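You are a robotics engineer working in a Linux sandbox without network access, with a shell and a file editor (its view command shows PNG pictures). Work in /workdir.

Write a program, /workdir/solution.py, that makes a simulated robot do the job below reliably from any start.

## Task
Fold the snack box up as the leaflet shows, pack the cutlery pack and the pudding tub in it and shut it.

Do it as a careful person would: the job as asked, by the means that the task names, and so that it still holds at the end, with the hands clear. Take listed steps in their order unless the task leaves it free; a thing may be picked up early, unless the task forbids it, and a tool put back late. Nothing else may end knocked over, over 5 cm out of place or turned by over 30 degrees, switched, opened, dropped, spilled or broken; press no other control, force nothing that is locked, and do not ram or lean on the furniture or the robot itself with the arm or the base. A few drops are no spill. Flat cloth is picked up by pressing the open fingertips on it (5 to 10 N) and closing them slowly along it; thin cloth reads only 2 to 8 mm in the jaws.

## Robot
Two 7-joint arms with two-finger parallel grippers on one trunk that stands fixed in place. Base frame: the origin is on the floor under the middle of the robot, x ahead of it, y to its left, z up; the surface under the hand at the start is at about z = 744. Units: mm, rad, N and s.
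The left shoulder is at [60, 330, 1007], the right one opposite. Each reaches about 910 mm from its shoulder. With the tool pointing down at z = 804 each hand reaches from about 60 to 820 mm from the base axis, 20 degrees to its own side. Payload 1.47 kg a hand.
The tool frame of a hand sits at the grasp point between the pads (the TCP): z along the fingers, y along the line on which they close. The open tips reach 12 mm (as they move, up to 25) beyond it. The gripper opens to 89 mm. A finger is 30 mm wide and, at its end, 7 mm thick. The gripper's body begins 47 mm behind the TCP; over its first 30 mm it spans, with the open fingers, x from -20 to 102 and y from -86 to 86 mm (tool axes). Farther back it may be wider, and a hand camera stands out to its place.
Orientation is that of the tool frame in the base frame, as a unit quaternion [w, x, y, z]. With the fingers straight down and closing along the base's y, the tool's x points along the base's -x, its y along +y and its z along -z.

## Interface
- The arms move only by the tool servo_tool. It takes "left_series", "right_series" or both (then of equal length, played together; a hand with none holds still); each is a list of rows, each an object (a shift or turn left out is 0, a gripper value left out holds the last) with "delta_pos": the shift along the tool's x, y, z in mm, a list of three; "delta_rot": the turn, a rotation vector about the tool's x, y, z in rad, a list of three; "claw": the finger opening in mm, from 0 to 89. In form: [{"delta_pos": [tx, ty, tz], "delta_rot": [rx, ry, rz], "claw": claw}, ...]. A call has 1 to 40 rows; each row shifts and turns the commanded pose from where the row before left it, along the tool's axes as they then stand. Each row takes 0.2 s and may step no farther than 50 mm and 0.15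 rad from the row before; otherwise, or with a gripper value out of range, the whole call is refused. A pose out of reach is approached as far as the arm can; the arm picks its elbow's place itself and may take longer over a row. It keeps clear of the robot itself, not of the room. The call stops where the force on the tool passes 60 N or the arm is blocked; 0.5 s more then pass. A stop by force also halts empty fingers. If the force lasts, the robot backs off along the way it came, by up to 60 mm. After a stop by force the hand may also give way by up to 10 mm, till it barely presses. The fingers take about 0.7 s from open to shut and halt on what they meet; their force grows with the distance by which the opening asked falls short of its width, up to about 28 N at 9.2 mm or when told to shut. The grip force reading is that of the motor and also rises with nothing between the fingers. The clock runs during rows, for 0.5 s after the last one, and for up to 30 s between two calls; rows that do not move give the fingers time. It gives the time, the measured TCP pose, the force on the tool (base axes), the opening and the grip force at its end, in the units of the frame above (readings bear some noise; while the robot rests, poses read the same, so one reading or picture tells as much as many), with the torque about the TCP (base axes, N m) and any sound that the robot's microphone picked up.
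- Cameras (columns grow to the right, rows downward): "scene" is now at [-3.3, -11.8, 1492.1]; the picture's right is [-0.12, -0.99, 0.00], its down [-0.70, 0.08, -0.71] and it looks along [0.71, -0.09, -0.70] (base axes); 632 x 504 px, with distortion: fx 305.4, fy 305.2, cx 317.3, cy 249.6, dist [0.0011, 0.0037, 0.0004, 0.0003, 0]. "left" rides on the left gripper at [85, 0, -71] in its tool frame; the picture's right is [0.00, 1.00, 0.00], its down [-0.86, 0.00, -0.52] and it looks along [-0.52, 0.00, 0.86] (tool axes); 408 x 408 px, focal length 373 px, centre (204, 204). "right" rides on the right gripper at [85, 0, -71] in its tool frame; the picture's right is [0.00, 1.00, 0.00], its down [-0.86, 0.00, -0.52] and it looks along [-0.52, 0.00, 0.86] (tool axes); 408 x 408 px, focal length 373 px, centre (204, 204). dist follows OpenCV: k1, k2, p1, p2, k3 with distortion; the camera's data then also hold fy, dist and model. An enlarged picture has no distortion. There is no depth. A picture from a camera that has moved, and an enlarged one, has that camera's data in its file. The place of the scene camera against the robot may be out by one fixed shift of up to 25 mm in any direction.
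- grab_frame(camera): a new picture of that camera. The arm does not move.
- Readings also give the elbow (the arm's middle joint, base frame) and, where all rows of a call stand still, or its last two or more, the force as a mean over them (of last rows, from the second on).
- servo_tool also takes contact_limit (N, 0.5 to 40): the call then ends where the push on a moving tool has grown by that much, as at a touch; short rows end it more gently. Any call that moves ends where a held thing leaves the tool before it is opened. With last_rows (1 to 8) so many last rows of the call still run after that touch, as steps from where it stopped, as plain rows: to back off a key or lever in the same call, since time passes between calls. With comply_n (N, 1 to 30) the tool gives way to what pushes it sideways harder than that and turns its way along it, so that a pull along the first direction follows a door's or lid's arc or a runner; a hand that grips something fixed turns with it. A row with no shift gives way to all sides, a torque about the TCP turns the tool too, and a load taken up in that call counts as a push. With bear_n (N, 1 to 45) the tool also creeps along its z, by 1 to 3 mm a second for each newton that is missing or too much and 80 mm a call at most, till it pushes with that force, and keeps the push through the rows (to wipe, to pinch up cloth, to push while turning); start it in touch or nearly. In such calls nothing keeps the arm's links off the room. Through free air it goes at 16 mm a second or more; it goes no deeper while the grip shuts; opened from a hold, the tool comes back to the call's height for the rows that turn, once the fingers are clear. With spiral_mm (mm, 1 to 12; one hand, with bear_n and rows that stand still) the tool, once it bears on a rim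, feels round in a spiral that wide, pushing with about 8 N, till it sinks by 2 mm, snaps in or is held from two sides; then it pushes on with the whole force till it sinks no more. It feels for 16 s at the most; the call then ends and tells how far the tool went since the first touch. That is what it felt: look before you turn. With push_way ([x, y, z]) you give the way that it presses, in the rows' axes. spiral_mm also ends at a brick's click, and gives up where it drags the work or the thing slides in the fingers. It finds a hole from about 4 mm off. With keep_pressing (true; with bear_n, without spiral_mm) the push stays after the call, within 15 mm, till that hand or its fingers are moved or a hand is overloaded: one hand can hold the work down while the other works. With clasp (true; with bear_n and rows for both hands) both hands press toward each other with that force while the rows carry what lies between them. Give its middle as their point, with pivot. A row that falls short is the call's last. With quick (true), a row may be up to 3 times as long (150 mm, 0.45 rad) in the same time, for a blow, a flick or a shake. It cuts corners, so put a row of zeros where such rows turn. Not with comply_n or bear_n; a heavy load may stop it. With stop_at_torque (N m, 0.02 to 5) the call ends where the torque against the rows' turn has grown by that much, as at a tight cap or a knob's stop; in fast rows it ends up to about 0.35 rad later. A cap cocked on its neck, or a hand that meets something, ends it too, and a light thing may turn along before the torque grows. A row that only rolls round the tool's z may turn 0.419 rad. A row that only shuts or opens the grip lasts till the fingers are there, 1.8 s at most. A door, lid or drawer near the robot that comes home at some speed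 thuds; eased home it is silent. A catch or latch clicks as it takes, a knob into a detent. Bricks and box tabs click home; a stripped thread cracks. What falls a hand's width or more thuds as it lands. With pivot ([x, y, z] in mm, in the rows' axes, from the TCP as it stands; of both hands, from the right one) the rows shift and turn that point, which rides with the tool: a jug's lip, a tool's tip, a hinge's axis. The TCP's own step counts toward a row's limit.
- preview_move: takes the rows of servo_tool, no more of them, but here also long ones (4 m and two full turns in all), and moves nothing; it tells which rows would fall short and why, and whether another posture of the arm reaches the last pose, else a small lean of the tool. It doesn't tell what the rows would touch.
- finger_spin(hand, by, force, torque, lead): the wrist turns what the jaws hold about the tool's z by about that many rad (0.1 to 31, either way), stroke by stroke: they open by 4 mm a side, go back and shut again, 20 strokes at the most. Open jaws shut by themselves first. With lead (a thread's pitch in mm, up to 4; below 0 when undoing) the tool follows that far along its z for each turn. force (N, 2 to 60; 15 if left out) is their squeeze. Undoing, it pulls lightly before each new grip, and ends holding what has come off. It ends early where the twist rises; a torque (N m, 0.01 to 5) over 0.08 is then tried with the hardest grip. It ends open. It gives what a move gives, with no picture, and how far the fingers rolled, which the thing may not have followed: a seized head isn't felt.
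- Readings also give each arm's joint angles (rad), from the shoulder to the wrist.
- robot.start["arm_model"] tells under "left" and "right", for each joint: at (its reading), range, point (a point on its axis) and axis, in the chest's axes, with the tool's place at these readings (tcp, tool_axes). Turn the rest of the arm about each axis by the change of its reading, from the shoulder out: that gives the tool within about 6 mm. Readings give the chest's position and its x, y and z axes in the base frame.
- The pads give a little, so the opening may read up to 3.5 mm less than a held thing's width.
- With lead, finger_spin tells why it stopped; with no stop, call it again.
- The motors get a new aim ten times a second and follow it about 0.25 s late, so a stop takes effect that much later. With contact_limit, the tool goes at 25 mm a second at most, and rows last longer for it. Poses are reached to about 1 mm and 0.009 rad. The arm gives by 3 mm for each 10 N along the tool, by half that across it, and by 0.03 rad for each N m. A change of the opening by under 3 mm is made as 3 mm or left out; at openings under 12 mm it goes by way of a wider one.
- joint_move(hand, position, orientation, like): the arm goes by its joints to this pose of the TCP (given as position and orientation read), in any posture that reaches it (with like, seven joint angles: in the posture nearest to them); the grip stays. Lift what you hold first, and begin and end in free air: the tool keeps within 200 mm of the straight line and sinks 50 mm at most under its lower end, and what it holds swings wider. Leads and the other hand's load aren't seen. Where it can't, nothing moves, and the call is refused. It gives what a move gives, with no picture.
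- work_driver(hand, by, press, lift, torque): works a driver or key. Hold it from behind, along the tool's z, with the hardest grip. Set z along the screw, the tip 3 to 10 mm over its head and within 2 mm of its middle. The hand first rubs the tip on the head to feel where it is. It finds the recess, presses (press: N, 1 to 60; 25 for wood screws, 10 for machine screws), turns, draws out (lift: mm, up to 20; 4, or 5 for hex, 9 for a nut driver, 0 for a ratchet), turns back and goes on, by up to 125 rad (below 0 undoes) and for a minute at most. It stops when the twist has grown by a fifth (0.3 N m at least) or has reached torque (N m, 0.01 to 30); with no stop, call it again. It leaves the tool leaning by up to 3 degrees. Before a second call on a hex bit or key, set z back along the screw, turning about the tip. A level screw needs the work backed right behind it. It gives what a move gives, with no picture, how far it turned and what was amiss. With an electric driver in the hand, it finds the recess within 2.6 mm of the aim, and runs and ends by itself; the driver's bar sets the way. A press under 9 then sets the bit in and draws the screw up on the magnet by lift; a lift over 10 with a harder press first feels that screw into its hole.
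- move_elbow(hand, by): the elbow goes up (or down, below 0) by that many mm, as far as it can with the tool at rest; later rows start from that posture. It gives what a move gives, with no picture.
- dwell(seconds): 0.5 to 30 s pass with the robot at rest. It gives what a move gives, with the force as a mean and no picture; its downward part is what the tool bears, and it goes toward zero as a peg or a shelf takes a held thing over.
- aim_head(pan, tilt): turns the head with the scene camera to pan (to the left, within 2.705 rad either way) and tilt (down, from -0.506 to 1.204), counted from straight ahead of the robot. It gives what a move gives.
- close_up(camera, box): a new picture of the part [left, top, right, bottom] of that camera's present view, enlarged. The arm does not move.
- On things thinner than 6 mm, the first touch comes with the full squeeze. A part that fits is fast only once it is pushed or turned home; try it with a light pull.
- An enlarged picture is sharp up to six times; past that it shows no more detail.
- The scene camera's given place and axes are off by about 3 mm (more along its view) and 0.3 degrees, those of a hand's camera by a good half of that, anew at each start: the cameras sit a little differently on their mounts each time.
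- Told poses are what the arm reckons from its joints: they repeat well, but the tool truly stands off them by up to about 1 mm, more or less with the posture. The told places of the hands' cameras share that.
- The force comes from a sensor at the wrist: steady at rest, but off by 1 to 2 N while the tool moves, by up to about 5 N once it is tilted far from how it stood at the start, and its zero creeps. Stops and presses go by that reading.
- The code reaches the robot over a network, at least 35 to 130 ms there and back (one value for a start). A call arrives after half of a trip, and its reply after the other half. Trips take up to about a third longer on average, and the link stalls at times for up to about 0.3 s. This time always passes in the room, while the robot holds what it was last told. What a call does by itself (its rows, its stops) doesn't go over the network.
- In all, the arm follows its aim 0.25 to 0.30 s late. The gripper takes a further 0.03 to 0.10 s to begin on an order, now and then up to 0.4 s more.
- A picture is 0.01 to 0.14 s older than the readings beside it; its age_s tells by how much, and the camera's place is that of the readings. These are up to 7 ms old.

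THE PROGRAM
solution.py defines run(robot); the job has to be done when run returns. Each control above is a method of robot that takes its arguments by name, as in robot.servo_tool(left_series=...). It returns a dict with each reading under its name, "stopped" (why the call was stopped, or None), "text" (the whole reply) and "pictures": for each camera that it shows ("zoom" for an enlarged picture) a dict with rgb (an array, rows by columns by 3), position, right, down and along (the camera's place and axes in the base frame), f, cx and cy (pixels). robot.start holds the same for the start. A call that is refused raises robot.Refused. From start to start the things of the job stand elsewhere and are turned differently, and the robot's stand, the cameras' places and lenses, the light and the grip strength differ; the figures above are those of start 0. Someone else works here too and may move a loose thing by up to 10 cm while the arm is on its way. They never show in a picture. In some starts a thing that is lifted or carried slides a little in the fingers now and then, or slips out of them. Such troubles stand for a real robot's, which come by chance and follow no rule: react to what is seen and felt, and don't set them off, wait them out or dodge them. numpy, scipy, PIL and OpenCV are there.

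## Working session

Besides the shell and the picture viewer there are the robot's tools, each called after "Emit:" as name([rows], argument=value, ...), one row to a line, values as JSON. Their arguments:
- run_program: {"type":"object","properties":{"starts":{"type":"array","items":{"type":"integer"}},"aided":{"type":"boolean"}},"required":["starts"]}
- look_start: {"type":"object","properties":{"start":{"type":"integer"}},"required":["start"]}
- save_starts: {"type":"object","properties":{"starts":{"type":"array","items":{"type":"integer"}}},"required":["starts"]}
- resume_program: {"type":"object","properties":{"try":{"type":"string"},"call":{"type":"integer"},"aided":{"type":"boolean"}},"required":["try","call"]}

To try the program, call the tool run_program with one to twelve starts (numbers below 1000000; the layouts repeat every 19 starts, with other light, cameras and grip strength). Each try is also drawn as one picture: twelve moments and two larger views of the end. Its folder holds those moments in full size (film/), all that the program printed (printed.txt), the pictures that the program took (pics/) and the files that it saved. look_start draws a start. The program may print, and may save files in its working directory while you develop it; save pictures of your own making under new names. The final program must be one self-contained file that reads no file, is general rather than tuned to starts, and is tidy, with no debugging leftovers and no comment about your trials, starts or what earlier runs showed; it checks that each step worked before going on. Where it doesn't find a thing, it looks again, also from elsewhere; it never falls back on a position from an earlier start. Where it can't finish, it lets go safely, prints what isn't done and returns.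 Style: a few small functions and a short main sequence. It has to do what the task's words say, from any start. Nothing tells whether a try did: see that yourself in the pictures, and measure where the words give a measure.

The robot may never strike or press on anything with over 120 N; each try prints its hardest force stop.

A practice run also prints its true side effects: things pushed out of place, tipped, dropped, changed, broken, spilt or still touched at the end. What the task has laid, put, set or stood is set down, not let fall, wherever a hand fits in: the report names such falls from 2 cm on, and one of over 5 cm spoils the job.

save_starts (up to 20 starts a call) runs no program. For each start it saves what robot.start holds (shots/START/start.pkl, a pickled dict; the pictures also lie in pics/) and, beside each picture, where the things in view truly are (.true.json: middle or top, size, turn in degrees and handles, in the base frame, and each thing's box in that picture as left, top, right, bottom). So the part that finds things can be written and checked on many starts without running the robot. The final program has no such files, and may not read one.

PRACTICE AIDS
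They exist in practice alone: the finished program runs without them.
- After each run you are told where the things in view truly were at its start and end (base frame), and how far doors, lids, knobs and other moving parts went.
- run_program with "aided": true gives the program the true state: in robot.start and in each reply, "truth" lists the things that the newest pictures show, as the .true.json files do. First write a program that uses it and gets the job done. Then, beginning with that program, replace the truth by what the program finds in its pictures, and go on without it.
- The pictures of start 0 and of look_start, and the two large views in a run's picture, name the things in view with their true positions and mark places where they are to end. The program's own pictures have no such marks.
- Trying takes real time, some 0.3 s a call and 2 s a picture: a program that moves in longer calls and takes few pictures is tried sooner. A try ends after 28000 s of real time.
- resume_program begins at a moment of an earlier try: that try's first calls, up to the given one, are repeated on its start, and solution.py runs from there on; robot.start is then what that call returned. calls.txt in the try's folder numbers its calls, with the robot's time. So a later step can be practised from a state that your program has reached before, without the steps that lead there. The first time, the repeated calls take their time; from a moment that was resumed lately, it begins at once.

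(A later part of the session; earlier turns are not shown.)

```bash
cd /workdir && cat src/c_rig.py src/e_folds.py
```

```text
# ---------------------------------------------------------------- moving

SHOULDER = {side: vec(60, -330 * side, 1007) for side in SIDES}
WRIST = 225
PARK = tip_at((290, -40, 200), out=15, camera=90, claw=30)


def lean_and_roll(R, side):
    """Splits tool axes into a lean and a camera bearing that never crosses the wrist's end stop."""
    axis = np.cross(-Z, R[:, 2])
    size = np.linalg.norm(axis)
    lean = axis * math.degrees(math.atan2(size, -R[2, 2])) / max(size, 1e-9)
    return vec(*lean[:2], 35 * side + wrap(bearing(rot(lean, -1) @ R[:, 0]) - 35 * side))


def between(side, start, goal, step, turn):
    """Evenly spaced poses from start to goal, at most step mm and turn degrees apart."""
    a, b = lean_and_roll(start.R, side), lean_and_roll(goal.R, side)
    swing = np.linalg.norm((b - a)[:2]) + abs(b[2] - a[2])
    count = math.ceil(max(np.linalg.norm(goal.p - start.p) / step, swing / turn, 1))
    for share in np.arange(1, count + 1) / count:
        *lean, roll = a + (b - a) * share
        yield Pose(start.p + (goal.p - start.p) * share, rot(vec(*lean, 0), 1) @ upright(roll), goal.claw)


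def servo_row(start, goal):
    return {"delta_pos": (start.R.T @ (goal.p - start.p)).tolist(),
            "delta_rot": turn_between(start.R, goal.R).tolist(), "claw": float(goal.claw)}


class Arms:
    """Both arms. Poses and forces are given in the box frame, mirrored for the left hand."""

    def __init__(self, robot, frame):
        self.robot, self.frame, self.readings, self.clicks = robot, frame, robot.start, 0
        self.aim = {side: self.measured(side) for side in SIDES}

    def call(self, tool, **arguments):
        self.readings = getattr(self.robot, tool)(**arguments)
        self.clicks += str(self.readings.get("heard")).count("click")
        return self.readings["stopped"]

    def reading(self, side, name):
        return self.readings[f"{NAME[side]}_{name}"]

    def measured(self, side):
        R = Rotation.from_quat(np.roll(self.reading(side, "orientation"), -1)).as_matrix()
        return Pose(vec(*self.reading(side, "position")), R, np.clip(self.reading(side, "gripper_width"), 0, 89))

    def to_base(self, side, pose):
        axes = self.frame[1] * vec(side, 1, 1)
        return Pose(self.frame[0] + axes @ pose.p, axes @ pose.R * vec(1, side, 1), pose.claw)

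    def to_box(self, side, pose):
        axes = (self.frame[1] * vec(side, 1, 1)).T
        return Pose(axes @ (pose.p - self.frame[0]), axes @ pose.R * vec(1, side, 1), pose.claw)

    def pose(self, side):
        return self.to_box(side, self.measured(side))

    def force(self, side):
        return vec(*self.reading(side, "wrist_force")) @ self.frame[1] * vec(side, 1, 1)

    def play(self, series, **options):
        """Plays equally long lists of base-frame poses; tells whether a touch ended them."""
        while all(series.values()):
            rows = {f"{NAME[side]}_series": list(map(servo_row, [self.aim[side], *poses], poses[:40]))
                    for side, poses in series.items()}
            stopped = self.call("servo_tool", **rows, **options)
            if stopped:
                self.aim = {side: self.measured(side) for side in SIDES}
                return stopped
            self.aim.update({side: poses[:40][-1] for side, poses in series.items()})
            series = {side: poses[40:] for side, poses in series.items()}
        for side in series:
            if np.linalg.norm(self.measured(side).p - self.aim[side].p) > 25:
                self.aim[side] = self.measured(side)
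                return f"the {NAME[side]} hand fell short"
        return None

    def move(self, side, *path, step=40, turn=8):
        """Moves one hand through the poses, and goes on after card has sprung off its fingers."""
        goals = [self.to_base(side, pose) for pose in path]
        for _ in range(3):
            goals = [pose for a, b in zip([self.aim[side], *goals], goals) for pose in between(side, a, b, step, turn)]
            stopped = self.play({side: goals})
            if not stopped:
                return
            if "left the tool" not in stopped:
                break
            goals = goals[int(re.search(r"\d+|$", stopped).group() or 1) - 1:]
        raise Setback(stopped)

    def approach(self, side, *path):
        """Moves through free air and takes out the error that is left at the end."""
        self.move(side, *path, path[-1])
        self.aim[side] = self.measured(side)

    def grip(self, side, claw):
        self.play({side: [self.aim[side]._replace(claw=claw)]})
        return self.reading(side, "gripper_width")

    def wait(self, seconds):
        self.call("dwell", seconds=seconds)

    def park(self, side, *path):
        """Leaves by the path for a place beside the box and takes an elbow-up posture there."""
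        self.move(side, *path, PARK)
        self.take_posture(side, PARK)

    def take_posture(self, side, pose):
        goal = self.to_base(side, pose)
        ahead = bearing(drawn_back(goal, WRIST).p - SHOULDER[side])
        like = np.radians([side * ahead, 10, 0, 120, 0, 50, side * (ahead - lean_and_roll(goal.R, side)[2])])
        stopped = self.call("joint_move", hand=NAME[side], position=goal.p.tolist(), like=like.tolist(),
                            orientation=np.roll(Rotation.from_matrix(goal.R).as_quat(), 1).tolist())
        self.aim[side] = self.measured(side)
        require(not stopped, stopped)

    def press(self, side, pose, force):
        """Lowers the fingertips onto a pose until they bear straight down with about that force."""
        self.approach(side, shifted(pose, u=15, z=60), shifted(pose, z=14))
        zero, offset = self.force(side), vec(0, 0, 3)
        while self.pose(side).p[2] > pose.p[2] - 8 and offset[2] > -35:
            self.move(side, shifted(pose, *offset), step=4)
            error = self.force(side) - zero - force * Z
            if error[2] > -0.15 * force:
                return
            offset += np.clip(0.5 * error, -4, 4)
        raise Setback("there was nothing to press on")

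    def lift_off(self, side):
        self.move(side, shifted(self.pose(side), z=12, claw=0), step=6)
        self.park(side, shifted(self.pose(side), u=20, z=70, claw=0))

    def let_go(self):
        """Frees both hands from whatever they touch and parks them."""
        for side in SIDES:
            pose = self.pose(side)
            self.aim[side] = self.measured(side)
            self.grip(side, min(pose.claw + 14, 89))
            self.move(side, drawn_back(self.pose(side), 70), step=10)
        for side in SIDES:
            pose = self.pose(side)
            self.park(side, shifted(pose, u=max(0, 200 - pose.p[0]), z=max(0, 200 - pose.p[2])))


# ---------------------------------------------------------------- folding the tray

def front_grip(lean):
    return turned(tip_at((42, -CREASE, 20), out=30), (0, -CREASE, 0), X, lean)


def take_front_wall(arms, side, lean):
    grip = front_grip(lean)
    arms.approach(side, shifted(grip, u=30, v=-10, z=130, claw=40), shifted(grip, z=60, claw=40))
    arms.move(side, shifted(grip, claw=40), step=15)
    require(0.8 < arms.grip(side, 0) < 5, "the front wall is not in the jaws")


def free_front_wall(arms, side):
    arms.grip(side, 26)
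    arms.park(side, shifted(front_grip(3), z=55, claw=26), shifted(front_grip(3), u=30, v=-15, z=130, claw=26))


def at_front_wall(angle, radius, lean, z=0):
    return tip_at((22, -CREASE - radius * cos(angle), z + radius * sin(angle)), front=lean, camera=90, spot=(15, 0))


def pry_front_edge(arms):
    """Lifts the front edge off the table by pushing against it, then gets a fingertip under it."""
    arms.approach(LEFT, at_front_wall(0, 68, -1, 70), at_front_wall(0, 68, -1, 10))
    zero, z = arms.force(LEFT), 3
    while (arms.force(LEFT) - zero)[2] < 1.2 and z > -7:
        z -= 0.6
        arms.move(LEFT, at_front_wall(0, 68, -1, z), step=3)
    for radius in np.arange(66, 45, -1.5):
        arms.move(LEFT, at_front_wall(0, radius, -1, z), step=1)
        _, along, up = arms.force(LEFT) - zero
        if -along > 0.65 * up + 3:
            break
        z += np.clip((up - 3.5) / 8, -0.5, 1)
    path = ((5, radius, 1), (12, radius - 1, 12), (19, radius - 2, 24), (32, radius - 2, 25), (22, 72, 0),
            (2, 68, 0), (2, 58, 0), (12, 55, 10))
    arms.move(LEFT, *(at_front_wall(*point, z) for point in path), step=10)


def fold_front_wall(arms, eyes):
    arms.press(RIGHT, tip_at((45, 45, CARD), out=35, front=-5, spot=(-15, 0)), 14)
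    pry_front_edge(arms)
    arms.move(LEFT, at_front_wall(25, 53, 22), at_front_wall(45, 51, 25), at_front_wall(60, 48, 30), step=10)
    arms.move(LEFT, *(at_front_wall(angle, 45, 30) for angle in (80, 100, 120, 135, 147)), step=20)
    arms.wait(10)
    arms.move(LEFT, *(at_front_wall(angle, 45, 30) for angle in (120, 90, 65)), step=10)
    arms.park(LEFT, at_front_wall(70, 120, 20))
    arms.lift_off(RIGHT)
    require(eyes.look("front")["front"] > 60, "the front wall does not stand")


def start_back_wall(arms, eyes):
    """Breaks the back crease by swinging the base up while the back wall is held down."""
    take_front_wall(arms, RIGHT, 6)
    hold = tip_at((135, 92, CARD), out=48, front=-10, spot=(-15, 0))
    arms.press(LEFT, hold, 9)
    swing = [turned(front_grip(6 + 0.45 * angle), (0, CREASE, 0), X, -angle) for angle in range(0, 81, 10)]
    arms.move(RIGHT, *swing, *swing[:3:-1], step=20)
    arms.move(LEFT, shifted(hold, z=10), step=8)
    arms.move(LEFT, shifted(hold, u=70, v=10, z=60), shifted(hold, u=140, z=130))
    arms.move(RIGHT, *swing[3::-1], front_grip(3), step=12)
    arms.park(LEFT)
    free_front_wall(arms, RIGHT)
    require(eyes.look("back")["back"] > 15, "the back wall still lies flat")


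def behind_lid(angle, outward=0):
    """The closed fingers on the outside of the lid when the back wall stands at that angle."""
    angles, *columns = vec((50, 106, 55, 0, 120), (65, 100, 55, -10, 115), (80, 90, 52, -22, 108),
                           (95, 88, 50, -25, 102), (110, 88, 48, -20, 98), (122, 88, 46, -12, 96),
                           (140, 86, 45, 0, 96), (160, 84, 42, 8, 96)).T
    u, out, front, radius = (np.interp(angle, angles, column) for column in columns)
    return tip_at((u + outward, CREASE + radius * cos(angle), radius * sin(angle)), out, front)


def fold_back_wall(arms, eyes):
    arms.press(LEFT, turned(tip_at((204, 0, CARD), out=38, claw=60, spot=(-15, 0)), (204, 0, 0), Z, -35), 14)
    arms.approach(RIGHT, shifted(behind_lid(9, 75), v=-20, z=90), behind_lid(9, 65))
    arms.move(RIGHT, *map(behind_lid, (9, 20, 35, 50, 65, 80, 95, 110, 122, 135, 150)), step=20)
    arms.wait(20)
    arms.move(RIGHT, *map(behind_lid, (135, 122, 110, 95)), step=20)
    arms.move(RIGHT, behind_lid(75), step=5, turn=2)
    arms.park(RIGHT, behind_lid(65), behind_lid(65, 110))
    arms.lift_off(LEFT)
    require(eyes.look("back")["back"] > 72, "the back wall does not stand")


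def on_ear(end, angle):
    """A point on the front (end -1) or back (end +1) ear when that is turned in by the angle."""
    hinge = vec(EAR_CREASE, end * (CREASE + 33 * cos(82)), 33 * sin(82))
    return hinge + 42 * (cos(angle) * X + sin(angle) * vec(0, -end * sin(82), cos(82)))


def turn_ears_in(arms, side):
    back = [tip_at(on_ear(1, angle), out, front, camera, spot=(15, 0)) for angle, out, front, camera in (
        (-35, 60, 0, 205), (5, 60, 3, 205), (30, 56, 10, 205), (70, 45, 22, 200),
        (110, 40, 25, 190), (135, 38, 26, 183), (160, 38, 27, 180))]
    front = [tip_at(on_ear(-1, angle), 38, spot=(15, 0)) for angle in (-50, 10, 40, 70, 100, 125, 149)]
    for path, ways_in in ((back, [(90, -20, 50), (35, 0, 10)]), (front, [(20, 0, 55), (0, 0, 10)])):
        arms.approach(side, *(shifted(path[0], *way) for way in ways_in))
        arms.move(side, *path, step=15)
        arms.wait(10)
        arms.move(side, *path[5:2:-1], shifted(path[3], u=30, z=55), step=15)


def at_side_wall(angle, out, radius=107):
    return tip_at((SIDE_CREASE + radius * cos(angle), -18, radius * sin(angle)), out, 20, 90)


def raise_side(arms, eyes, side):
    """Turns the ears in and breaks the side crease, while the other hand tips this side off the table."""
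    take_front_wall(arms, -side, 8)
    level, edge, tilt = arms.frame, vec(152 if eyes.box["outer", -side] < 20 else 101, 0, 0), 15
    arms.move(-side, turned(front_grip(8), edge, Y, tilt), step=10, turn=3)
    Q = rot(Y, -side * tilt)
    arms.frame = level[0] + level[1] @ (Q @ edge - edge) * side, level[1] @ Q
    turn_ears_in(arms, side)
    under = at_side_wall(-14, 58, 114)
    arms.move(side, shifted(under, u=50, z=90), shifted(under, u=45, z=20), shifted(under, u=40), under, step=25)
    path = [at_side_wall(*point) for point in ((5, 54), (20, 50), (35, 48), (50, 48), (65, 48), (83, 48))]
    arms.move(side, *path, step=15)
    arms.wait(10)
    arms.move(side, path[4], at_side_wall(40, 50), shifted(at_side_wall(35, 50), u=55, z=40), step=20)
    arms.frame = level
    arms.park(side)
    arms.move(-side, front_grip(8), front_grip(3), step=10, turn=3)
    free_front_wall(arms, -side)
    box = eyes.look(("outer", side), ("front ear", side), ("back ear", side))
    require(box["outer", side] > 30, "the side wall did not come up")


def straighten_back_wall(arms):
    arms.approach(RIGHT, shifted(behind_lid(62, 110), z=30), behind_lid(62))
    arms.move(RIGHT, behind_lid(75), behind_lid(84), step=8)
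    arms.wait(5)
    arms.move(RIGHT, behind_lid(72), step=4, turn=2)
    arms.park(RIGHT, behind_lid(65), behind_lid(65, 110))


PIN = turned(tip_at((96, -5, WALL + CARD), front=20, camera=0, spot=(-15, 0)), (96, -5, 0), Z, 25)


def roll_side(arms, eyes, side):
    """Rolls the side panel over the ears with the inner finger, then presses its tabs home."""
    def inner_finger(u, z, claw):
        return tip_at((u, -18, z), 0, 20, 90, claw, (0, -claw / 2))

    take_front_wall(arms, -side, 3)
    if side == RIGHT:
        straighten_back_wall(arms)
    start = at_side_wall(33, 25)
    arms.approach(side, shifted(start, u=50, z=90), shifted(start, u=35))
    arms.move(side, start, at_side_wall(50, 18), at_side_wall(65, 5), at_side_wall(72, 0), step=20)
    arms.move(side, *(inner_finger(u, z, 45) for u, z in ((133, 100), (110, 104), (85, 103), (68, 90), (60, 72))), step=12)
    zero = arms.force(side)
    for point in ((60, 62, 45), (60, 50, 45), (63, 35, 41), (68, 22, 36), (79, 20, 24), (90, 20, 13)):
        arms.move(side, inner_finger(*point), step=3)
        require((arms.force(side) - zero)[2] < 12, "the inner wall is caught")
    shut = tip_at((98.4, -18, 19), 0, 20, 90)
    arms.move(side, shut, step=1)
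    arms.grip(side, 0)
    arms.grip(side, 30)
    arms.move(side, drawn_back(shut, 90, claw=30), step=15)
    clicks = arms.clicks
    arms.move(side, shifted(PIN, u=60, v=-50, z=90))
    arms.press(side, PIN, 9)
    arms.lift_off(side)
    free_front_wall(arms, -side)
    require(arms.clicks > clicks, "the tabs did not click")
    eyes.box.update({(name, side): 90 for name in ("outer", "top", "inner", "front ear", "back ear")})
    eyes.look()


# ---------------------------------------------------------------- the lid

LID_V = 61


def fold_flap(arms, eyes):
    """Breaks the flap's crease only so far that its spring will still hold the lid shut."""
    take_front_wall(arms, LEFT, 3)
    grip = tip_at((66, LID_V + 1, 208), out=76, camera=0)
    roll = [turned(grip, (0, LID_V + 1, WALL + LID), X, angle) for angle in range(0, 111, 10)]
    arms.approach(RIGHT, drawn_back(grip, 110, claw=60), drawn_back(grip, 50, claw=60))
    arms.move(RIGHT, shifted(grip, claw=60), step=20)
    require(0.8 < arms.grip(RIGHT, 0) < 5, "the flap is not in the jaws")
    arms.move(RIGHT, *roll)
    arms.wait(4)
    arms.move(RIGHT, *roll[:5:-1])
    arms.grip(RIGHT, 20)
    arms.park(RIGHT, drawn_back(roll[6], 120, claw=20))
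    free_front_wall(arms, LEFT)
    require(eyes.look("flap")["flap"] > 35, "the flap is not folded")


def fold_wing(arms, eyes, side):
    """Sweeps the wing round with one finger while the other stays behind the lid."""
    def front_finger(u, ahead):
        claw = max(0, ahead + 3)
        return tip_at((u, LID_V - ahead + claw / 2, 128), out=60, claw=claw, spot=(15, 0))

    take_front_wall(arms, -side, 3)
    path = [front_finger(*point) for point in (
        (137, -22), (137, 4), (130, 22), (112, 33), (94, 38), (78, 37), (67, 30), (60, 20), (59, 11))]
    arms.approach(side, shifted(path[0], u=70, z=40), shifted(path[0], u=30, z=10))
    arms.move(side, *path, step=7)
    arms.wait(10)
    arms.move(side, *path[7:3:-1], step=6)
    arms.park(side, shifted(path[4], u=80, z=35))
    free_front_wall(arms, -side)
    require(eyes.look(("wing", side))["wing", side] > 75, "the wing is not folded in")


def on_lid(lid, radius):
    return vec(-20, CREASE, WALL + 0.5) + rot(X, lid) @ vec(0, CARD / 2, radius)


def astride(lid, flap, along, lean, slack=0):
    """The open jaws with the front fingertip on the flap and the rear one on the lid."""
    tip, across, normal = on_lid(lid, LID + 0.7) + along * rot(X, lid + flap) @ Z, rot(X, lean) @ Y, rot(X, lid) @ Y
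    claw = (on_lid(lid, 0) - tip) @ normal / (across @ normal) + slack
    return tip_at(tip + claw / 2 * across, 22, lean, 0, claw, (15, 0))


def shut_lid(arms, eyes):
    def rear_finger(lid, lean=0):
        return tip_at(on_lid(lid, 80) - 32 * rot(X, lean) @ Y, 22, lean, 0, 64, (15, 0))

    arms.press(LEFT, PIN, 14)
    start = astride(0, 60, 44, 0, 20)
    arms.approach(RIGHT, shifted(start, u=170, z=70), shifted(start, z=60), shifted(start, z=35))
    arms.move(RIGHT, start, astride(4, 85, 43, 0, 14), astride(20, 98, 41, 3, 10), astride(35, 108, 40, 8, 3),
              astride(45, 112, 40, 12), astride(56, 115, 38, 18), step=6)
    zero = arms.force(RIGHT)
    for pose in astride(63, 115, 36, 20), astride(69, 113, 33, 20), rear_finger(72, 12), rear_finger(80, 5), rear_finger(87):
        arms.move(RIGHT, pose, step=4)
        require((arms.force(RIGHT) - zero)[2] < 7, "the lid is caught")
    arms.move(RIGHT, rear_finger(95), step=2)
    arms.wait(15)
    arms.move(RIGHT, rear_finger(84), step=1.5)
    arms.park(RIGHT, shifted(rear_finger(84), u=40, z=110))
    arms.lift_off(LEFT)
    eyes.box["flap"] = 90
    require(eyes.look("lid")["lid"] > 82, "the lid is not shut")
```

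```bash
cd /workdir && cat lib1_good.py && cat t1.py && cat fake.py
```

```text
HAND={1:'right',-1:'left'}
sin=lambda a:math.sin(math.radians(a)); cos=lambda a:math.cos(math.radians(a))
def P(point,out=0,fwd=0,cam=180,w=0,spot=(0,0)):
    R=rot(X,fwd)@rot(Y,out)@tool(-Z,(cos(cam),sin(cam),0))
    return A(*point)-R@A(*spot,tipz(w)),R,w
def about(pose,pivot,axis,deg):
    Q=rot(axis,deg); pivot=A(*pivot); return pivot+Q@(pose[0]-pivot),Q@pose[1],pose[2]
def shift(pose,u=0,v=0,z=0,w=None): return pose[0]+A(u,v,z),pose[1],pose[2] if w is None else w
def W(b,s,pose):
    M=np.diag([s,1,1.]); return b.O+b.B@M@pose[0],b.B@M@pose[1]@np.diag([1,s,1.]),pose[2]
def mv(b,s,*poses,tag=None,**kw):
    r=b.go(**{HAND[s]:[W(b,s,p) for p in poses]},**kw)
    if 'lick' in r['text']: print('CLICK',[l for l in r['text'].split('\n') if 'lick' in l])
    if tag: b.show(tag,HAND[s][0])
    return r
def grip(b,s,w):
    h=HAND[s]; return b.note(b.r.servo_tool(**{h+'_series':[{'claw':w}]}))
def press(b,s,pose,force=13):
    h=HAND[s]; mv(b,s,shift(pose,z=80),shift(pose,z=8)); tare=b.F(h); d=A(0,0,-3)
    for i in range(10):
        mv(b,s,shift(pose,*d),step=4); err=b.B.T@(b.F(h)-tare)-force*Z
        if np.linalg.norm(err)<.22*force: break
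        d+=.45*err*A(s,1,1)
    b.show('press%d'%i,h[0])
def unpress(b,s,pose):
    mv(b,s,shift(pose,z=12),step=8); mv(b,s,shift(pose,z=80)); b.sync(HAND[s])
def snap(b,half=260): b.zoom(b.O+A(0,0,40),half)
def joints(b): print('   J',b.last['left_joint angles'],b.last['right_joint angles'])
PARK=P((220,-40,170),out=25)
SIDEHOLD=about(P((204,0,1.5),out=38,w=60,spot=(-15,0)),(204,0,0),Z,-35)
def front_wall(b):
    hold=P((45,50,1.5),out=25,fwd=-10,spot=(-15,0)); z=0
    def arc(a,r,t): return P((-40,-58.5-r*cos(a),z+r*sin(a)),fwd=t,cam=270,spot=(-15,0))
    mv(b,1,shift(arc(0,66,-1),z=100),shift(arc(0,66,-1),z=10))
    press(b,-1,hold,15); z=2; tare=b.F('right'); feel=lambda:b.B.T@(b.F('right')-tare)
    while feel()[2]<1.2:
        z-=.6; mv(b,1,arc(0,66,-1),step=3)
    b.show('table z=%.1f'%z,'r')
    for r in np.arange(64.5,45,-1.5):
        mv(b,1,arc(0,r,-1),step=1); F=feel()
        if -F[1]>.65*F[2]+3: break
        z+=np.clip((F[2]-3.5)/8,-.5,1)
    mv(b,1,arc(5,r,1),arc(12,r-1,12),arc(19,r-2,24),arc(32,r-2,25),step=10,tag='lift')
    mv(b,1,arc(22,72,0),step=10,tag='off'); b.frame()
    mv(b,1,arc(2,68,0),arc(2,58,0),arc(12,55,10),arc(25,54,20),arc(45,52,25),arc(60,48,30),step=10,tag='again')
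    assert b.cur['front wall']['now']>30
    mv(b,1,*[arc(a,45,30) for a in(80,100,120,135,146)],step=20,tag='over')
    b.note(b.r.dwell(seconds=6))
    mv(b,1,*[arc(a,45,30) for a in(120,90,65)],arc(65,100,20),tag='fw')
    mv(b,1,P((100,-70,140),out=20)); unpress(b,-1,hold)
def back_wall1(b):
    pinch=P((35,-58.5,20),out=20); pinch=about(pinch,(0,-58.5,0),X,6)
    hold=P((80,92,1.5),out=35,fwd=-10,spot=(-15,0))
    mv(b,-1,shift(hold,z=80))
    mv(b,1,shift(pinch,z=70,w=40),shift(pinch,w=40),step=25); grip(b,1,0); b.show('pinched')
    press(b,-1,hold)
    path=[about(about(pinch,(0,-58.5,.75),X,a*.45),(0,58.5,.75),X,-a) for a in range(0,81,10)]
    mv(b,1,*path[1:],step=20,tag='base up'); joints(b); snap(b)
    mv(b,1,*path[7:3:-1],step=20,tag='back')
    mv(b,-1,shift(hold,z=10),step=8); mv(b,-1,shift(hold,u=60,v=10,z=130),shift(PARK,v=100,z=30))
    mv(b,1,*path[3::-1],step=20,tag='down'); press(b,-1,SIDEHOLD); grip(b,1,40); mv(b,1,shift(pinch,z=70,w=40),tag='bw1')

def need(b,name,lo):
    snap(b); v=b.T[name]['now']; print('== t',b.last['t'],name,v,b.frame()); assert v>lo
def wait(b,t): b.note(b.r.dwell(seconds=t))
def behind(a,u=None,r=None):
    K=A((9,106,55,0,120),(50,106,55,0,120),(65,104,55,-10,115),(80,100,52,-22,108),(95,96,50,-25,102),(110,92,48,-20,98),(122,90,46,-12,96),(140,86,45,0,96),(160,84,42,8,96))
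    u0,o,f,r0=(np.interp(a,K[:,0],K[:,i]) for i in range(1,5)); r=r or r0
    return P((u or u0,58.5+r*cos(a),r*sin(a)),o,f)
def back_wall2(b,peak=150):
    mv(b,1,PARK,shift(behind(9,190),z=100),behind(9,190))
    mv(b,1,*[behind(a) for a in(9,20,35,50,65,80,95,110,122,135,peak)],step=20,tag='over'); snap(b)
    wait(b,20); b.show('held')
    mv(b,1,*[behind(a) for a in(135,122,110,95)],step=20); mv(b,1,behind(75),step=5,turn=.03)
    mv(b,1,behind(60),behind(60,200),step=25,tag='bw2')
def ear_point(g,a,r=42,h=33,wall=82):
    return A(98.5,g*(58.5+h*cos(wall)),h*sin(wall))+r*cos(a)*X+r*sin(a)*A(0,-g*sin(wall),cos(wall))
def ears(b,s):
    path=[P(ear_point(1,a),o,f,c,spot=(15,0)) for a,o,f,c in((-35,50,0,225),(5,50,3,225),(30,50,10,225),(70,45,22,215),(110,40,25,195),(135,38,26,185),(160,38,27,180))]
    repose(b,s,shift(path[0],u=70,z=80)); mv(b,s,shift(path[0],u=30,z=10))
    mv(b,s,*path,step=15,tag='be'); snap(b,200); wait(b,10)
    mv(b,s,*path[5:2:-1],shift(path[3],u=25,z=50),step=20,tag='be rest')
    path=[P(ear_point(-1,a),38,spot=(15,0)) for a in(-50,10,40,70,100,125,149)]
    mv(b,s,shift(path[0],u=20,z=55),path[0]); mv(b,s,*path[1:],step=15,tag='fe'); snap(b,200); wait(b,10)
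    mv(b,s,*path[5:2:-1],shift(path[3],u=35,z=55),step=20,tag='fe rest')
def holding(lean): return about(P((42,-58.5,20),out=30),(0,-58.5,0),X,lean)
def side(b,s,pivot,tilt):
    hold=holding(8)
    repose(b,-s,shift(hold,u=40,z=120)); mv(b,-s,shift(hold,z=70,w=44),shift(hold,w=44),step=25); grip(b,-s,0); b.show('pinched'); print(b.frame())
    mv(b,-s,about(hold,(pivot,0,0),Y,tilt),step=10,turn=.05,tag='tilt')
    O,B=b.O,b.B; Q=rot(Y,-s*tilt); c=A(-s*pivot,0,0); b.O,b.B=O+B@(c-Q@c),B@Q
    ears(b,s)
    def arc(a,o,r=100): return P((100.85+r*cos(a),-12,r*sin(a)),o,15,90)
    repose(b,s,shift(arc(0,45),u=70,z=110)); mv(b,s,shift(arc(-14,55),u=55)); mv(b,s,arc(-14,55),step=20,tag='under'); snap(b)
    mv(b,s,arc(5,50),arc(20,42),arc(35,32),arc(50,20),arc(65,10),arc(82,5),step=15,tag='raised'); snap(b,200); wait(b,10)
    mv(b,s,arc(65,10),arc(40,25),shift(arc(35,25),u=50,z=70),step=20,tag='rest')
    b.O,b.B=O,B
    mv(b,-s,hold,holding(-1),step=10,turn=.05,tag='lower')
def nudge(b):
    repose(b,1,shift(PARK,u=30,v=150,z=30))
    mv(b,1,behind(50,180),behind(50),behind(65),behind(80),behind(90),step=20,tag='nudge'); wait(b,5)
    mv(b,1,behind(75),step=4,turn=.03); mv(b,1,behind(60),shift(behind(60,200),z=80),step=25); snap(b); b.show('nudged')
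def roll(b,s):
    def arc(a,o): return P((100.85+105*cos(a),-12,105*sin(a)),o,15,90)
    def fin(u,z,w): return P((u,-12,z),0,15,90,w,(0,-w/2))
    repose(b,s,shift(arc(35,25),u=50,z=110))
    mv(b,s,shift(arc(35,25),u=30),arc(35,25),arc(50,18),arc(65,5),arc(72,0),step=20,tag='72')
    mv(b,s,fin(133,100,45),fin(110,104,45),step=12,tag='up')
    mv(b,s,fin(85,103,45),fin(68,90,45),fin(60,72,45),step=12,tag='half'); snap(b,200)
    mv(b,s,fin(60,55,45),fin(63,35,41),fin(68,22,36),step=5,contact_limit=10,tag='down'); snap(b,200)
    for w in(24,13): mv(b,s,fin(103-w,20,w),step=2,tag='w%d'%w)
    mv(b,s,P((98.4,-12,19),0,15,90),step=1,tag='shut'); r=grip(b,s,0); b.show('shut')
def sides(b):
    mv(b,-1,PARK); side(b,-1,152,15); grip(b,1,44); mv(b,1,shift(holding(0),z=70,w=44),PARK); need(b,'left outer wall',40)
    side(b,1,101,15); need(b,'right outer wall',40); nudge(b); b.frame(); roll(b,1)
    grip(b,-1,44); mv(b,-1,shift(holding(0),z=110,w=44),tag='right done'); need(b,'right wall top',70)
    roll(b,-1)
    for s in(1,-1): grip(b,s,30); mv(b,s,P((98.4,-30,90),0,15,90,30),P((200,-80,150),20,15,90,30),tag='done')
    snap(b,200)
def world(p,R,w): return A(*p)-R@A(0,0,tipz(w)),R,w
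def unW(b,s,g):
    M=np.diag([s,1,1.]); return M@b.B.T@(g[0]-b.O),M@b.B.T@g[1]@np.diag([1,s,1.]),g[2]
def pack(b):
    for s in(1,-1): mv(b,s,P((260,-80,250),20,15,110,30),P((260,-60,250),20,0,180,30))
    t=b.T['cutlery pack']; c=A(*t['centre']); d=A(cos(t['yaw']),sin(t['yaw']),0); d*=np.sign(d@(c-A(60,330,0)))
    g=unW(b,-1,world(c-3*Z,tool(-Z*cos(15)+d*sin(15),d),32))
    repose(b,-1,shift(g,z=200)); mv(b,-1,shift(g,z=60,w=60),shift(g,w=60),step=20); grip(b,-1,28); b.show('got %.1f'%b.last['left_grasp_force'])
    put=P((0,34,16),15,30,180,32)
    mv(b,-1,shift(g,z=240,w=28),tag='lift'); mv(b,-1,shift(put,u=60,v=-80,z=240,w=28),shift(put,v=-25,z=90,w=28)); joints(b)
    mv(b,-1,shift(put,v=-2,z=40,w=28),shift(put,w=28),step=12,tag='put'); snap(b,200); grip(b,-1,40)
    mv(b,-1,shift(put,z=40,w=40),shift(put,v=-25,z=110,w=40),shift(put,u=60,v=-80,z=240,w=40),step=20,tag='out'); snap(b,200); print(b.B.T@(b.T['cutlery pack']['centre']-b.O),b.T['cutlery pack']['yaw'],b.frame())
    c=A(751,156,764); d=unit((c-A(60,330,0))*A(1,1,0))
    g=unW(b,-1,world(c-6*Z+d*4,tool(-Z*cos(28)+d*sin(28),d),56))
    repose(b,-1,shift(g,z=200)); mv(b,-1,shift(g,z=60,w=85),shift(g,w=85),step=20); b.zoom(c,60)
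    for w in(58,55,52,49): grip(b,-1,w); b.show('got %.1f'%b.last['left_grasp_force'])
    put=P((0,-17,14),0,28,90,56)
    mv(b,-1,shift(g,z=240,w=w),tag='lift'); mv(b,-1,shift(put,u=60,v=-40,z=240,w=w),shift(put,v=-10,z=90,w=w)); joints(b)
    mv(b,-1,shift(put,z=60,w=w),shift(put,z=2,w=w),shift(put,v=16,z=2,w=w),shift(put,v=13,w=w),step=8,tag='put'); snap(b,200); grip(b,-1,70)
    mv(b,-1,shift(put,v=0,z=50,w=70),shift(put,v=-30,z=120,w=70),shift(put,u=60,v=-40,z=240),shift(PARK,z=80),step=25,tag='out'); snap(b,200); print([b.B.T@(b.T[n]['centre']-b.O) for n in('cutlery pack','pudding tub')],b.frame())
LV=61
def hold_front(b,s):
    hold=holding(3); repose(b,s,shift(hold,u=40,v=-20,z=120)); mv(b,s,shift(hold,v=-10,z=70,w=30),shift(hold,w=30),step=25); grip(b,s,0); b.show('pinched'); print(b.frame())
def free_front(b,s): grip(b,s,24); mv(b,s,shift(holding(3),v=-6,z=55,w=24),shift(PARK,v=-80))
def flap(b):
    g=P((66,LV+1,215),78,0,0); path=[about(g,(0,LV+1,177),X,a) for a in range(0,141,10)]
    repose(b,1,shift(g,u=150,z=50)); mv(b,1,shift(g,u=50,z=14,w=50),shift(g,w=50),step=20); grip(b,1,0); b.show('flap'); joints(b)
    mv(b,1,*path,tag='rolled'); joints(b); snap(b); wait(b,15); mv(b,1,*path[:7:-1]); grip(b,1,20); g=path[8]
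    mv(b,1,(g[0]-100*g[1][:,2],g[1],20),tag='flap rest')
def wing(b,s):
    def jaw(u,v): w=max(0,LV+3-v); return P((u,v+w/2,128),60,0,180,w,(15,0))
    path=[jaw(137,LV+20),jaw(137,LV-4),jaw(130,LV-22),jaw(112,LV-33),jaw(94,LV-38),jaw(78,LV-37),jaw(67,LV-30),jaw(60,LV-20),jaw(59,LV-11)]
    repose(b,s,shift(path[0],u=70,z=50)); mv(b,s,shift(path[0],u=30,z=10)); joints(b)
    mv(b,s,*path[:3],step=10,tag='w45'); mv(b,s,*path[3:6],step=10,tag='w110'); mv(b,s,*path[6:],step=6,tag='w160'); snap(b,200); wait(b,10)
    mv(b,s,*path[7:3:-1],step=6); mv(b,s,shift(path[4],u=70,z=30),tag='wing rest')
def on_lid(lid,r=41): return A(0,58.5,62.7)+r*A(0,-sin(lid),cos(lid))+.75*A(0,cos(lid),sin(lid))
def on_flap(lid,flap,s=41): return on_lid(lid,115)+s*A(0,-sin(lid+flap),cos(lid+flap))
def pin_pose(v=-5): return P((97,v,63),4,25,0,0,(-15,0))
def pin(b,s,force=8):
    g=pin_pose(); h=HAND[s]; repose(b,s,shift(g,u=130,v=-30,z=90)); mv(b,s,shift(g,u=10,z=40),shift(g,z=12)); tare=b.F(h); z=7
    for i in range(12):
        mv(b,s,shift(g,z=z),step=3); f=(b.F(h)-tare)[2]
        if f>.8*force: break
        z-=min(1.5,(force-f)*.3)
    b.show('pin z=%.1f'%z,h[0])
def unpin(b,s): g=pin_pose(); mv(b,s,shift(g,z=14),step=5); mv(b,s,shift(g,u=15,z=40),shift(g,u=130,v=-30,z=90))
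def astride(lid,flap,s,tilt,gap=0):
    tip=on_flap(lid,flap,s); y=A(0,cos(tilt),sin(tilt)); n=A(0,cos(lid),sin(lid)); w=(on_lid(lid)-tip)@n/(y@n)+gap
    return P(tip+w/2*y-20*X,22,tilt,0,w,(15,0))
def shut(b,s=1):
    g=astride(0,60,44,0,20); repose(b,s,shift(g,u=200,z=80)); mv(b,s,shift(g,z=70),shift(g,z=35),g)
    for k in((4,85,43,0,14),(20,98,41,3,10),(35,108,40,8,3),(45,112,40,12),(56,115,38,18),(63,115,36,20),(69,113,33,20)):
        mv(b,s,astride(*k),step=6,tag=str(k))
    snap(b,200)
    def top(lid,r,w,t): return P(on_lid(lid,r)-w/2*A(0,cos(t),sin(t))-20*X,22,t,0,w,(15,0))
    mv(b,s,top(72,80,60,12),top(80,80,65,5),top(86,80,65,0),step=4,contact_limit=12,tag='86'); snap(b,200)
    mv(b,s,top(89,80,65,0),step=2,tag='89');mv(b,s,top(91,80,65,0),step=2,tag='91');mv(b,s,top(93,80,65,0),step=2,tag='93');mv(b,s,top(97,80,65,0),step=2,tag='97'); wait(b,15); mv(b,s,top(84,80,65,0),step=1); mv(b,s,shift(top(84,80,65,0),z=80),PARK,tag='up')
def crease(b):
    def jaw(a,back): p=on_flap(0,a,40)+A(45,2,0); w=LV+back-p[1]; return P(p+w/2*Y,30,0,180,w,(-15,0))
    path=[jaw(60,14),jaw(85,14),jaw(105,12),jaw(120,4),jaw(140,2),jaw(160,2),jaw(175,1)]
    repose(b,1,shift(path[0],u=150,z=60)); mv(b,1,shift(path[0],z=30),path[0])
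    for p in path[1:]: mv(b,1,p,step=6,tag='cr')
    grip(b,1,0); wait(b,30); b.show('flat'); snap(b,200)
    mv(b,1,*path[5::-1],step=4,tag='rest'); mv(b,1,shift(path[0],u=100,z=40)); wait(b,10); b.show('later')
def push(b):
    def top(lid,t): return P(on_lid(lid,85)+2*Y,15,t,180,0,(-15,-7))
    repose(b,1,shift(top(0,-20),u=200,v=20,z=80)); mv(b,1,shift(top(0,-20),v=25,z=60),shift(top(0,-20),v=15))
    for k in((10,-15),(30,0),(50,5),(60,8),(70,10),(80,10),(88,10),(91,10)): mv(b,1,top(*k),step=6,tag=str(k))
    snap(b,200); wait(b,15); mv(b,1,top(80,10),step=2); mv(b,1,shift(top(80,10),z=80),PARK,tag='up')
def lid(b):
    flap(b); crease(b); wing(b,1); free_front(b,-1); hold_front(b,1); wing(b,-1); free_front(b,1); snap(b); print('t',b.last['t'],b.frame())
    pin(b,1); unpin(b,1); print(b.frame()); pin(b,-1,12); snap(b,200); push(b); unpin(b,-1); wait(b,20); snap(b,130); b.said={}; b.show('end')
exec(open('src/a_geometry.py').read()+open('src/b_vision.py').read())
from col import load
import time
K={'front wall':(0,-58.5),'back wall':(0,58.5),'left outer wall':(-100.85,0),'right outer wall':(100.85,0),'left wall top':(-162.85,0),'right wall top':(162.85,0),'left inner wall':(-167.7,0),'right inner wall':(167.7,0),'lid':(0,120.7),'tuck flap':(0,235)}
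def true(T):
    a=[(0,0)];w=[T['snack box']['centre'][:2]]
    for n,k in K.items():
        if 'snack box '+n in T: a.append(k); w.append(T['snack box '+n]['pivot'][:2])
    a=np.array(a)@[1,1j]; w=np.array(w)@[1,1j]
    e=np.sum((w-w.mean())*np.conj(a-a.mean())); e/=abs(e); o=w.mean()-e*a.mean()
    return o.real,o.imag,T['snack box']['centre'][2]-.75,math.degrees(np.angle(e))
if __name__=='__main__':
  M=[]
  for s in range(38):
    T,st=load(s); t=true(T); t0=time.time()
    v=View(st['pictures']['scene']); reg=v.cover([vec((400,-700,743),(850,-700,743),(850,200,743),(400,200,743))])>0
    pal=Palette(v,reg); E=pal.evidence(v); b=find_blank(v,E,t[2]); b=climb(lambda b:overlap(b,v,E),b,dict(x=8,y=8,yaw=4))
    o='%d scene %.1f %.1f %.2f'%(s,b['x']-t[0],b['y']-t[1],wrap(b['yaw']-t[3]))
    M.append(v.from_above(E,t[2])[::-1,::-1][:180,30:310])
    w=View(st['pictures']['right']); m=w.cover(outlines(b).values())
    if m.mean()>.25:
        E=pal.evidence(w); b=climb(lambda b:overlap(b,w,E),b,dict(x=8,y=8,yaw=4)); o+=' | R %.1f %.1f %.2f'%(b['x']-t[0],b['y']-t[1],wrap(b['yaw']-t[3]))
        m=cv2.erode(w.cover(outlines(b).values()),np.ones((9,9)))>0; o+=' dtint %s'%(np.median(pal.tint(w.rgb[m]),0)-pal.tints[2]).round(2)
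    print(o)
  M+=[M[0]*0]*4
  cv2.imwrite('m.png',np.vstack([np.hstack(M[i:i+7]) for i in range(0,42,7)])*127+128)
import glob,sys
exec(''.join(open(f).read() for f in sorted(glob.glob('src/[a-y]_*.py'))))
A=vec; exec(open('kin.py').read().split('def err6')[0])
def err6(p,R,g): return np.r_[(g[0]-p)/300,cv2.Rodrigues(g[1]@R.T)[0][:,0]]
def segd(a,b,c,d):
    t=np.linspace(0,1,6)[:,None]; return np.linalg.norm((a+(b-a)*t)[:,None]-(c+(d-c)*t),axis=2).min()
class Fake:
    class Refused(Exception): pass
    def __init__(s):
        s.q={k:A(.3,.2,0,2,0,.9,0) for k in SIDES}; s.c={k:fk(k,s.q[k])[:2] for k in SIDES}; s.w={k:80 for k in SIDES}; s.bad={}; s.start=s.r()
    def r(s):
        o={'stopped':None,'heard':'click'}
        for k in SIDES:
            h=NAME[k]; o[h+'_position']=s.c[k][0]; o[h+'_orientation']=np.roll(Rotation.from_matrix(s.c[k][1]).as_quat(),1); o[h+'_gripper_width']=max(2,s.w[k]); o[h+'_wrist_force']=(0,0,0)
        return o
    def flag(s,k,what,v):
        if v<=0: return
        f=sys._getframe()
        while f.f_code.co_name in vars(Arms) or f.f_code.co_name in vars(Fake): f=f.f_back
        key=f'{NAME[k][0]}:{f.f_code.co_name}+{f.f_lineno-f.f_code.co_firstlineno}:{what}'; s.bad[key]=max(s.bad.get(key,0),round(v))
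    def track(s,k,g,n):
        q=s.q[k]
        for i in range(n):
            p,R,J,pts=fk(k,q); e=err6(p,R,g)
            if np.abs(e).max()<1e-3: break
            dq=J.T@np.linalg.solve(J@J.T+3e-4*np.eye(6),e); lock=((q<=LO)&(dq<0))|((q>=HI)&(dq>0))
            if lock.any(): J=J*~lock; dq=J.T@np.linalg.solve(J@J.T+3e-4*np.eye(6),e)
            q=np.clip(q+dq*min(1,.3/np.abs(dq).max()),LO,HI)
        s.q[k]=q; s.c[k]=g; s.flag(k,'err',np.linalg.norm(e)*300 if np.linalg.norm(e)>.008 else 0)
        return pts
    def servo_tool(s,**kw):
        for k in SIDES:
            o=fk(-k,s.q[-k])[3]
            for r in kw.get(NAME[k]+'_series',[]):
                assert np.linalg.norm(r['delta_pos'])<=50 and np.linalg.norm(r['delta_rot'])<=.15 and 0<=r['claw']<=89,r
                p,R=s.c[k]; pts=s.track(k,(p+R@r['delta_pos'],R@cv2.Rodrigues(A(*r['delta_rot']))[0]),6); s.w[k]=r['claw']
                for j in np.flatnonzero((s.q[k]<LO+.03)|(s.q[k]>HI-.03)): s.flag(k,'J%d'%(j+1),1)
                s.flag(k,'near',150-np.linalg.norm((pts[5]-SHOULDER[k])[:2])); s.flag(k,'x',170-min(pts[5][0],pts[6][0])); s.flag(k,'low',830-min(pts[5][2],pts[3][2]))
                if len([x for x in kw if 'series' in x])==1: s.flag(k,'arms',120-min(segd(pts[3],pts[5],o[3],o[5]),segd(pts[5],pts[6],o[5],o[6])))
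        return s.r()
    def dwell(s,**k): return s.r()
    def joint_move(s,hand,position,orientation,like):
        k=1 if hand=='right' else -1; q=s.q[k]; s.q[k]=np.clip(like,LO,HI); s.track(k,(A(*position),Rotation.from_quat(np.roll(orientation,-1)).as_matrix()),40)
        if getattr(s,'on',0): s.flag(k,'swing',np.degrees(np.abs(q-s.q[k]).max())*(np.abs(q-s.q[k]).max()>1.2))
        return s.r()
class FArms(Arms):
    def press(s,side,pose,force): s.approach(side,shifted(pose,z=70),pose)
class FEyes:
    def __init__(s,box): s.box=box
    def look(s,*keys): s.box.update({k:90 for k in keys}); return s.box
    def overhangs(s,p): return True
def trial(p):
    f=Fake(); e=FEyes(flat_blank(p[0],p[1],742,p[2])); a=FArms(f,box_frame(e.box))
    for s in SIDES: a.take_posture(s,PARK)
    f.on=1
    for fn,*r in((fold_front_wall,),(start_back_wall,),(fold_back_wall,),(raise_side,-1),(raise_side,1),(roll_side,1),(roll_side,-1),(fold_flap,),(fold_wing,1),(fold_wing,-1),(shut_lid,)): fn(a,e,*r)
    return f.bad
if __name__=='__main__':
    from multiprocessing import Pool
    Ps=eval(sys.argv[1])
    for p,b in zip(Ps,Pool(2).map(trial,Ps)): print(p,' '.join(f'{k}={v}' for k,v in b.items())[:int(sys.argv[2])])
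```

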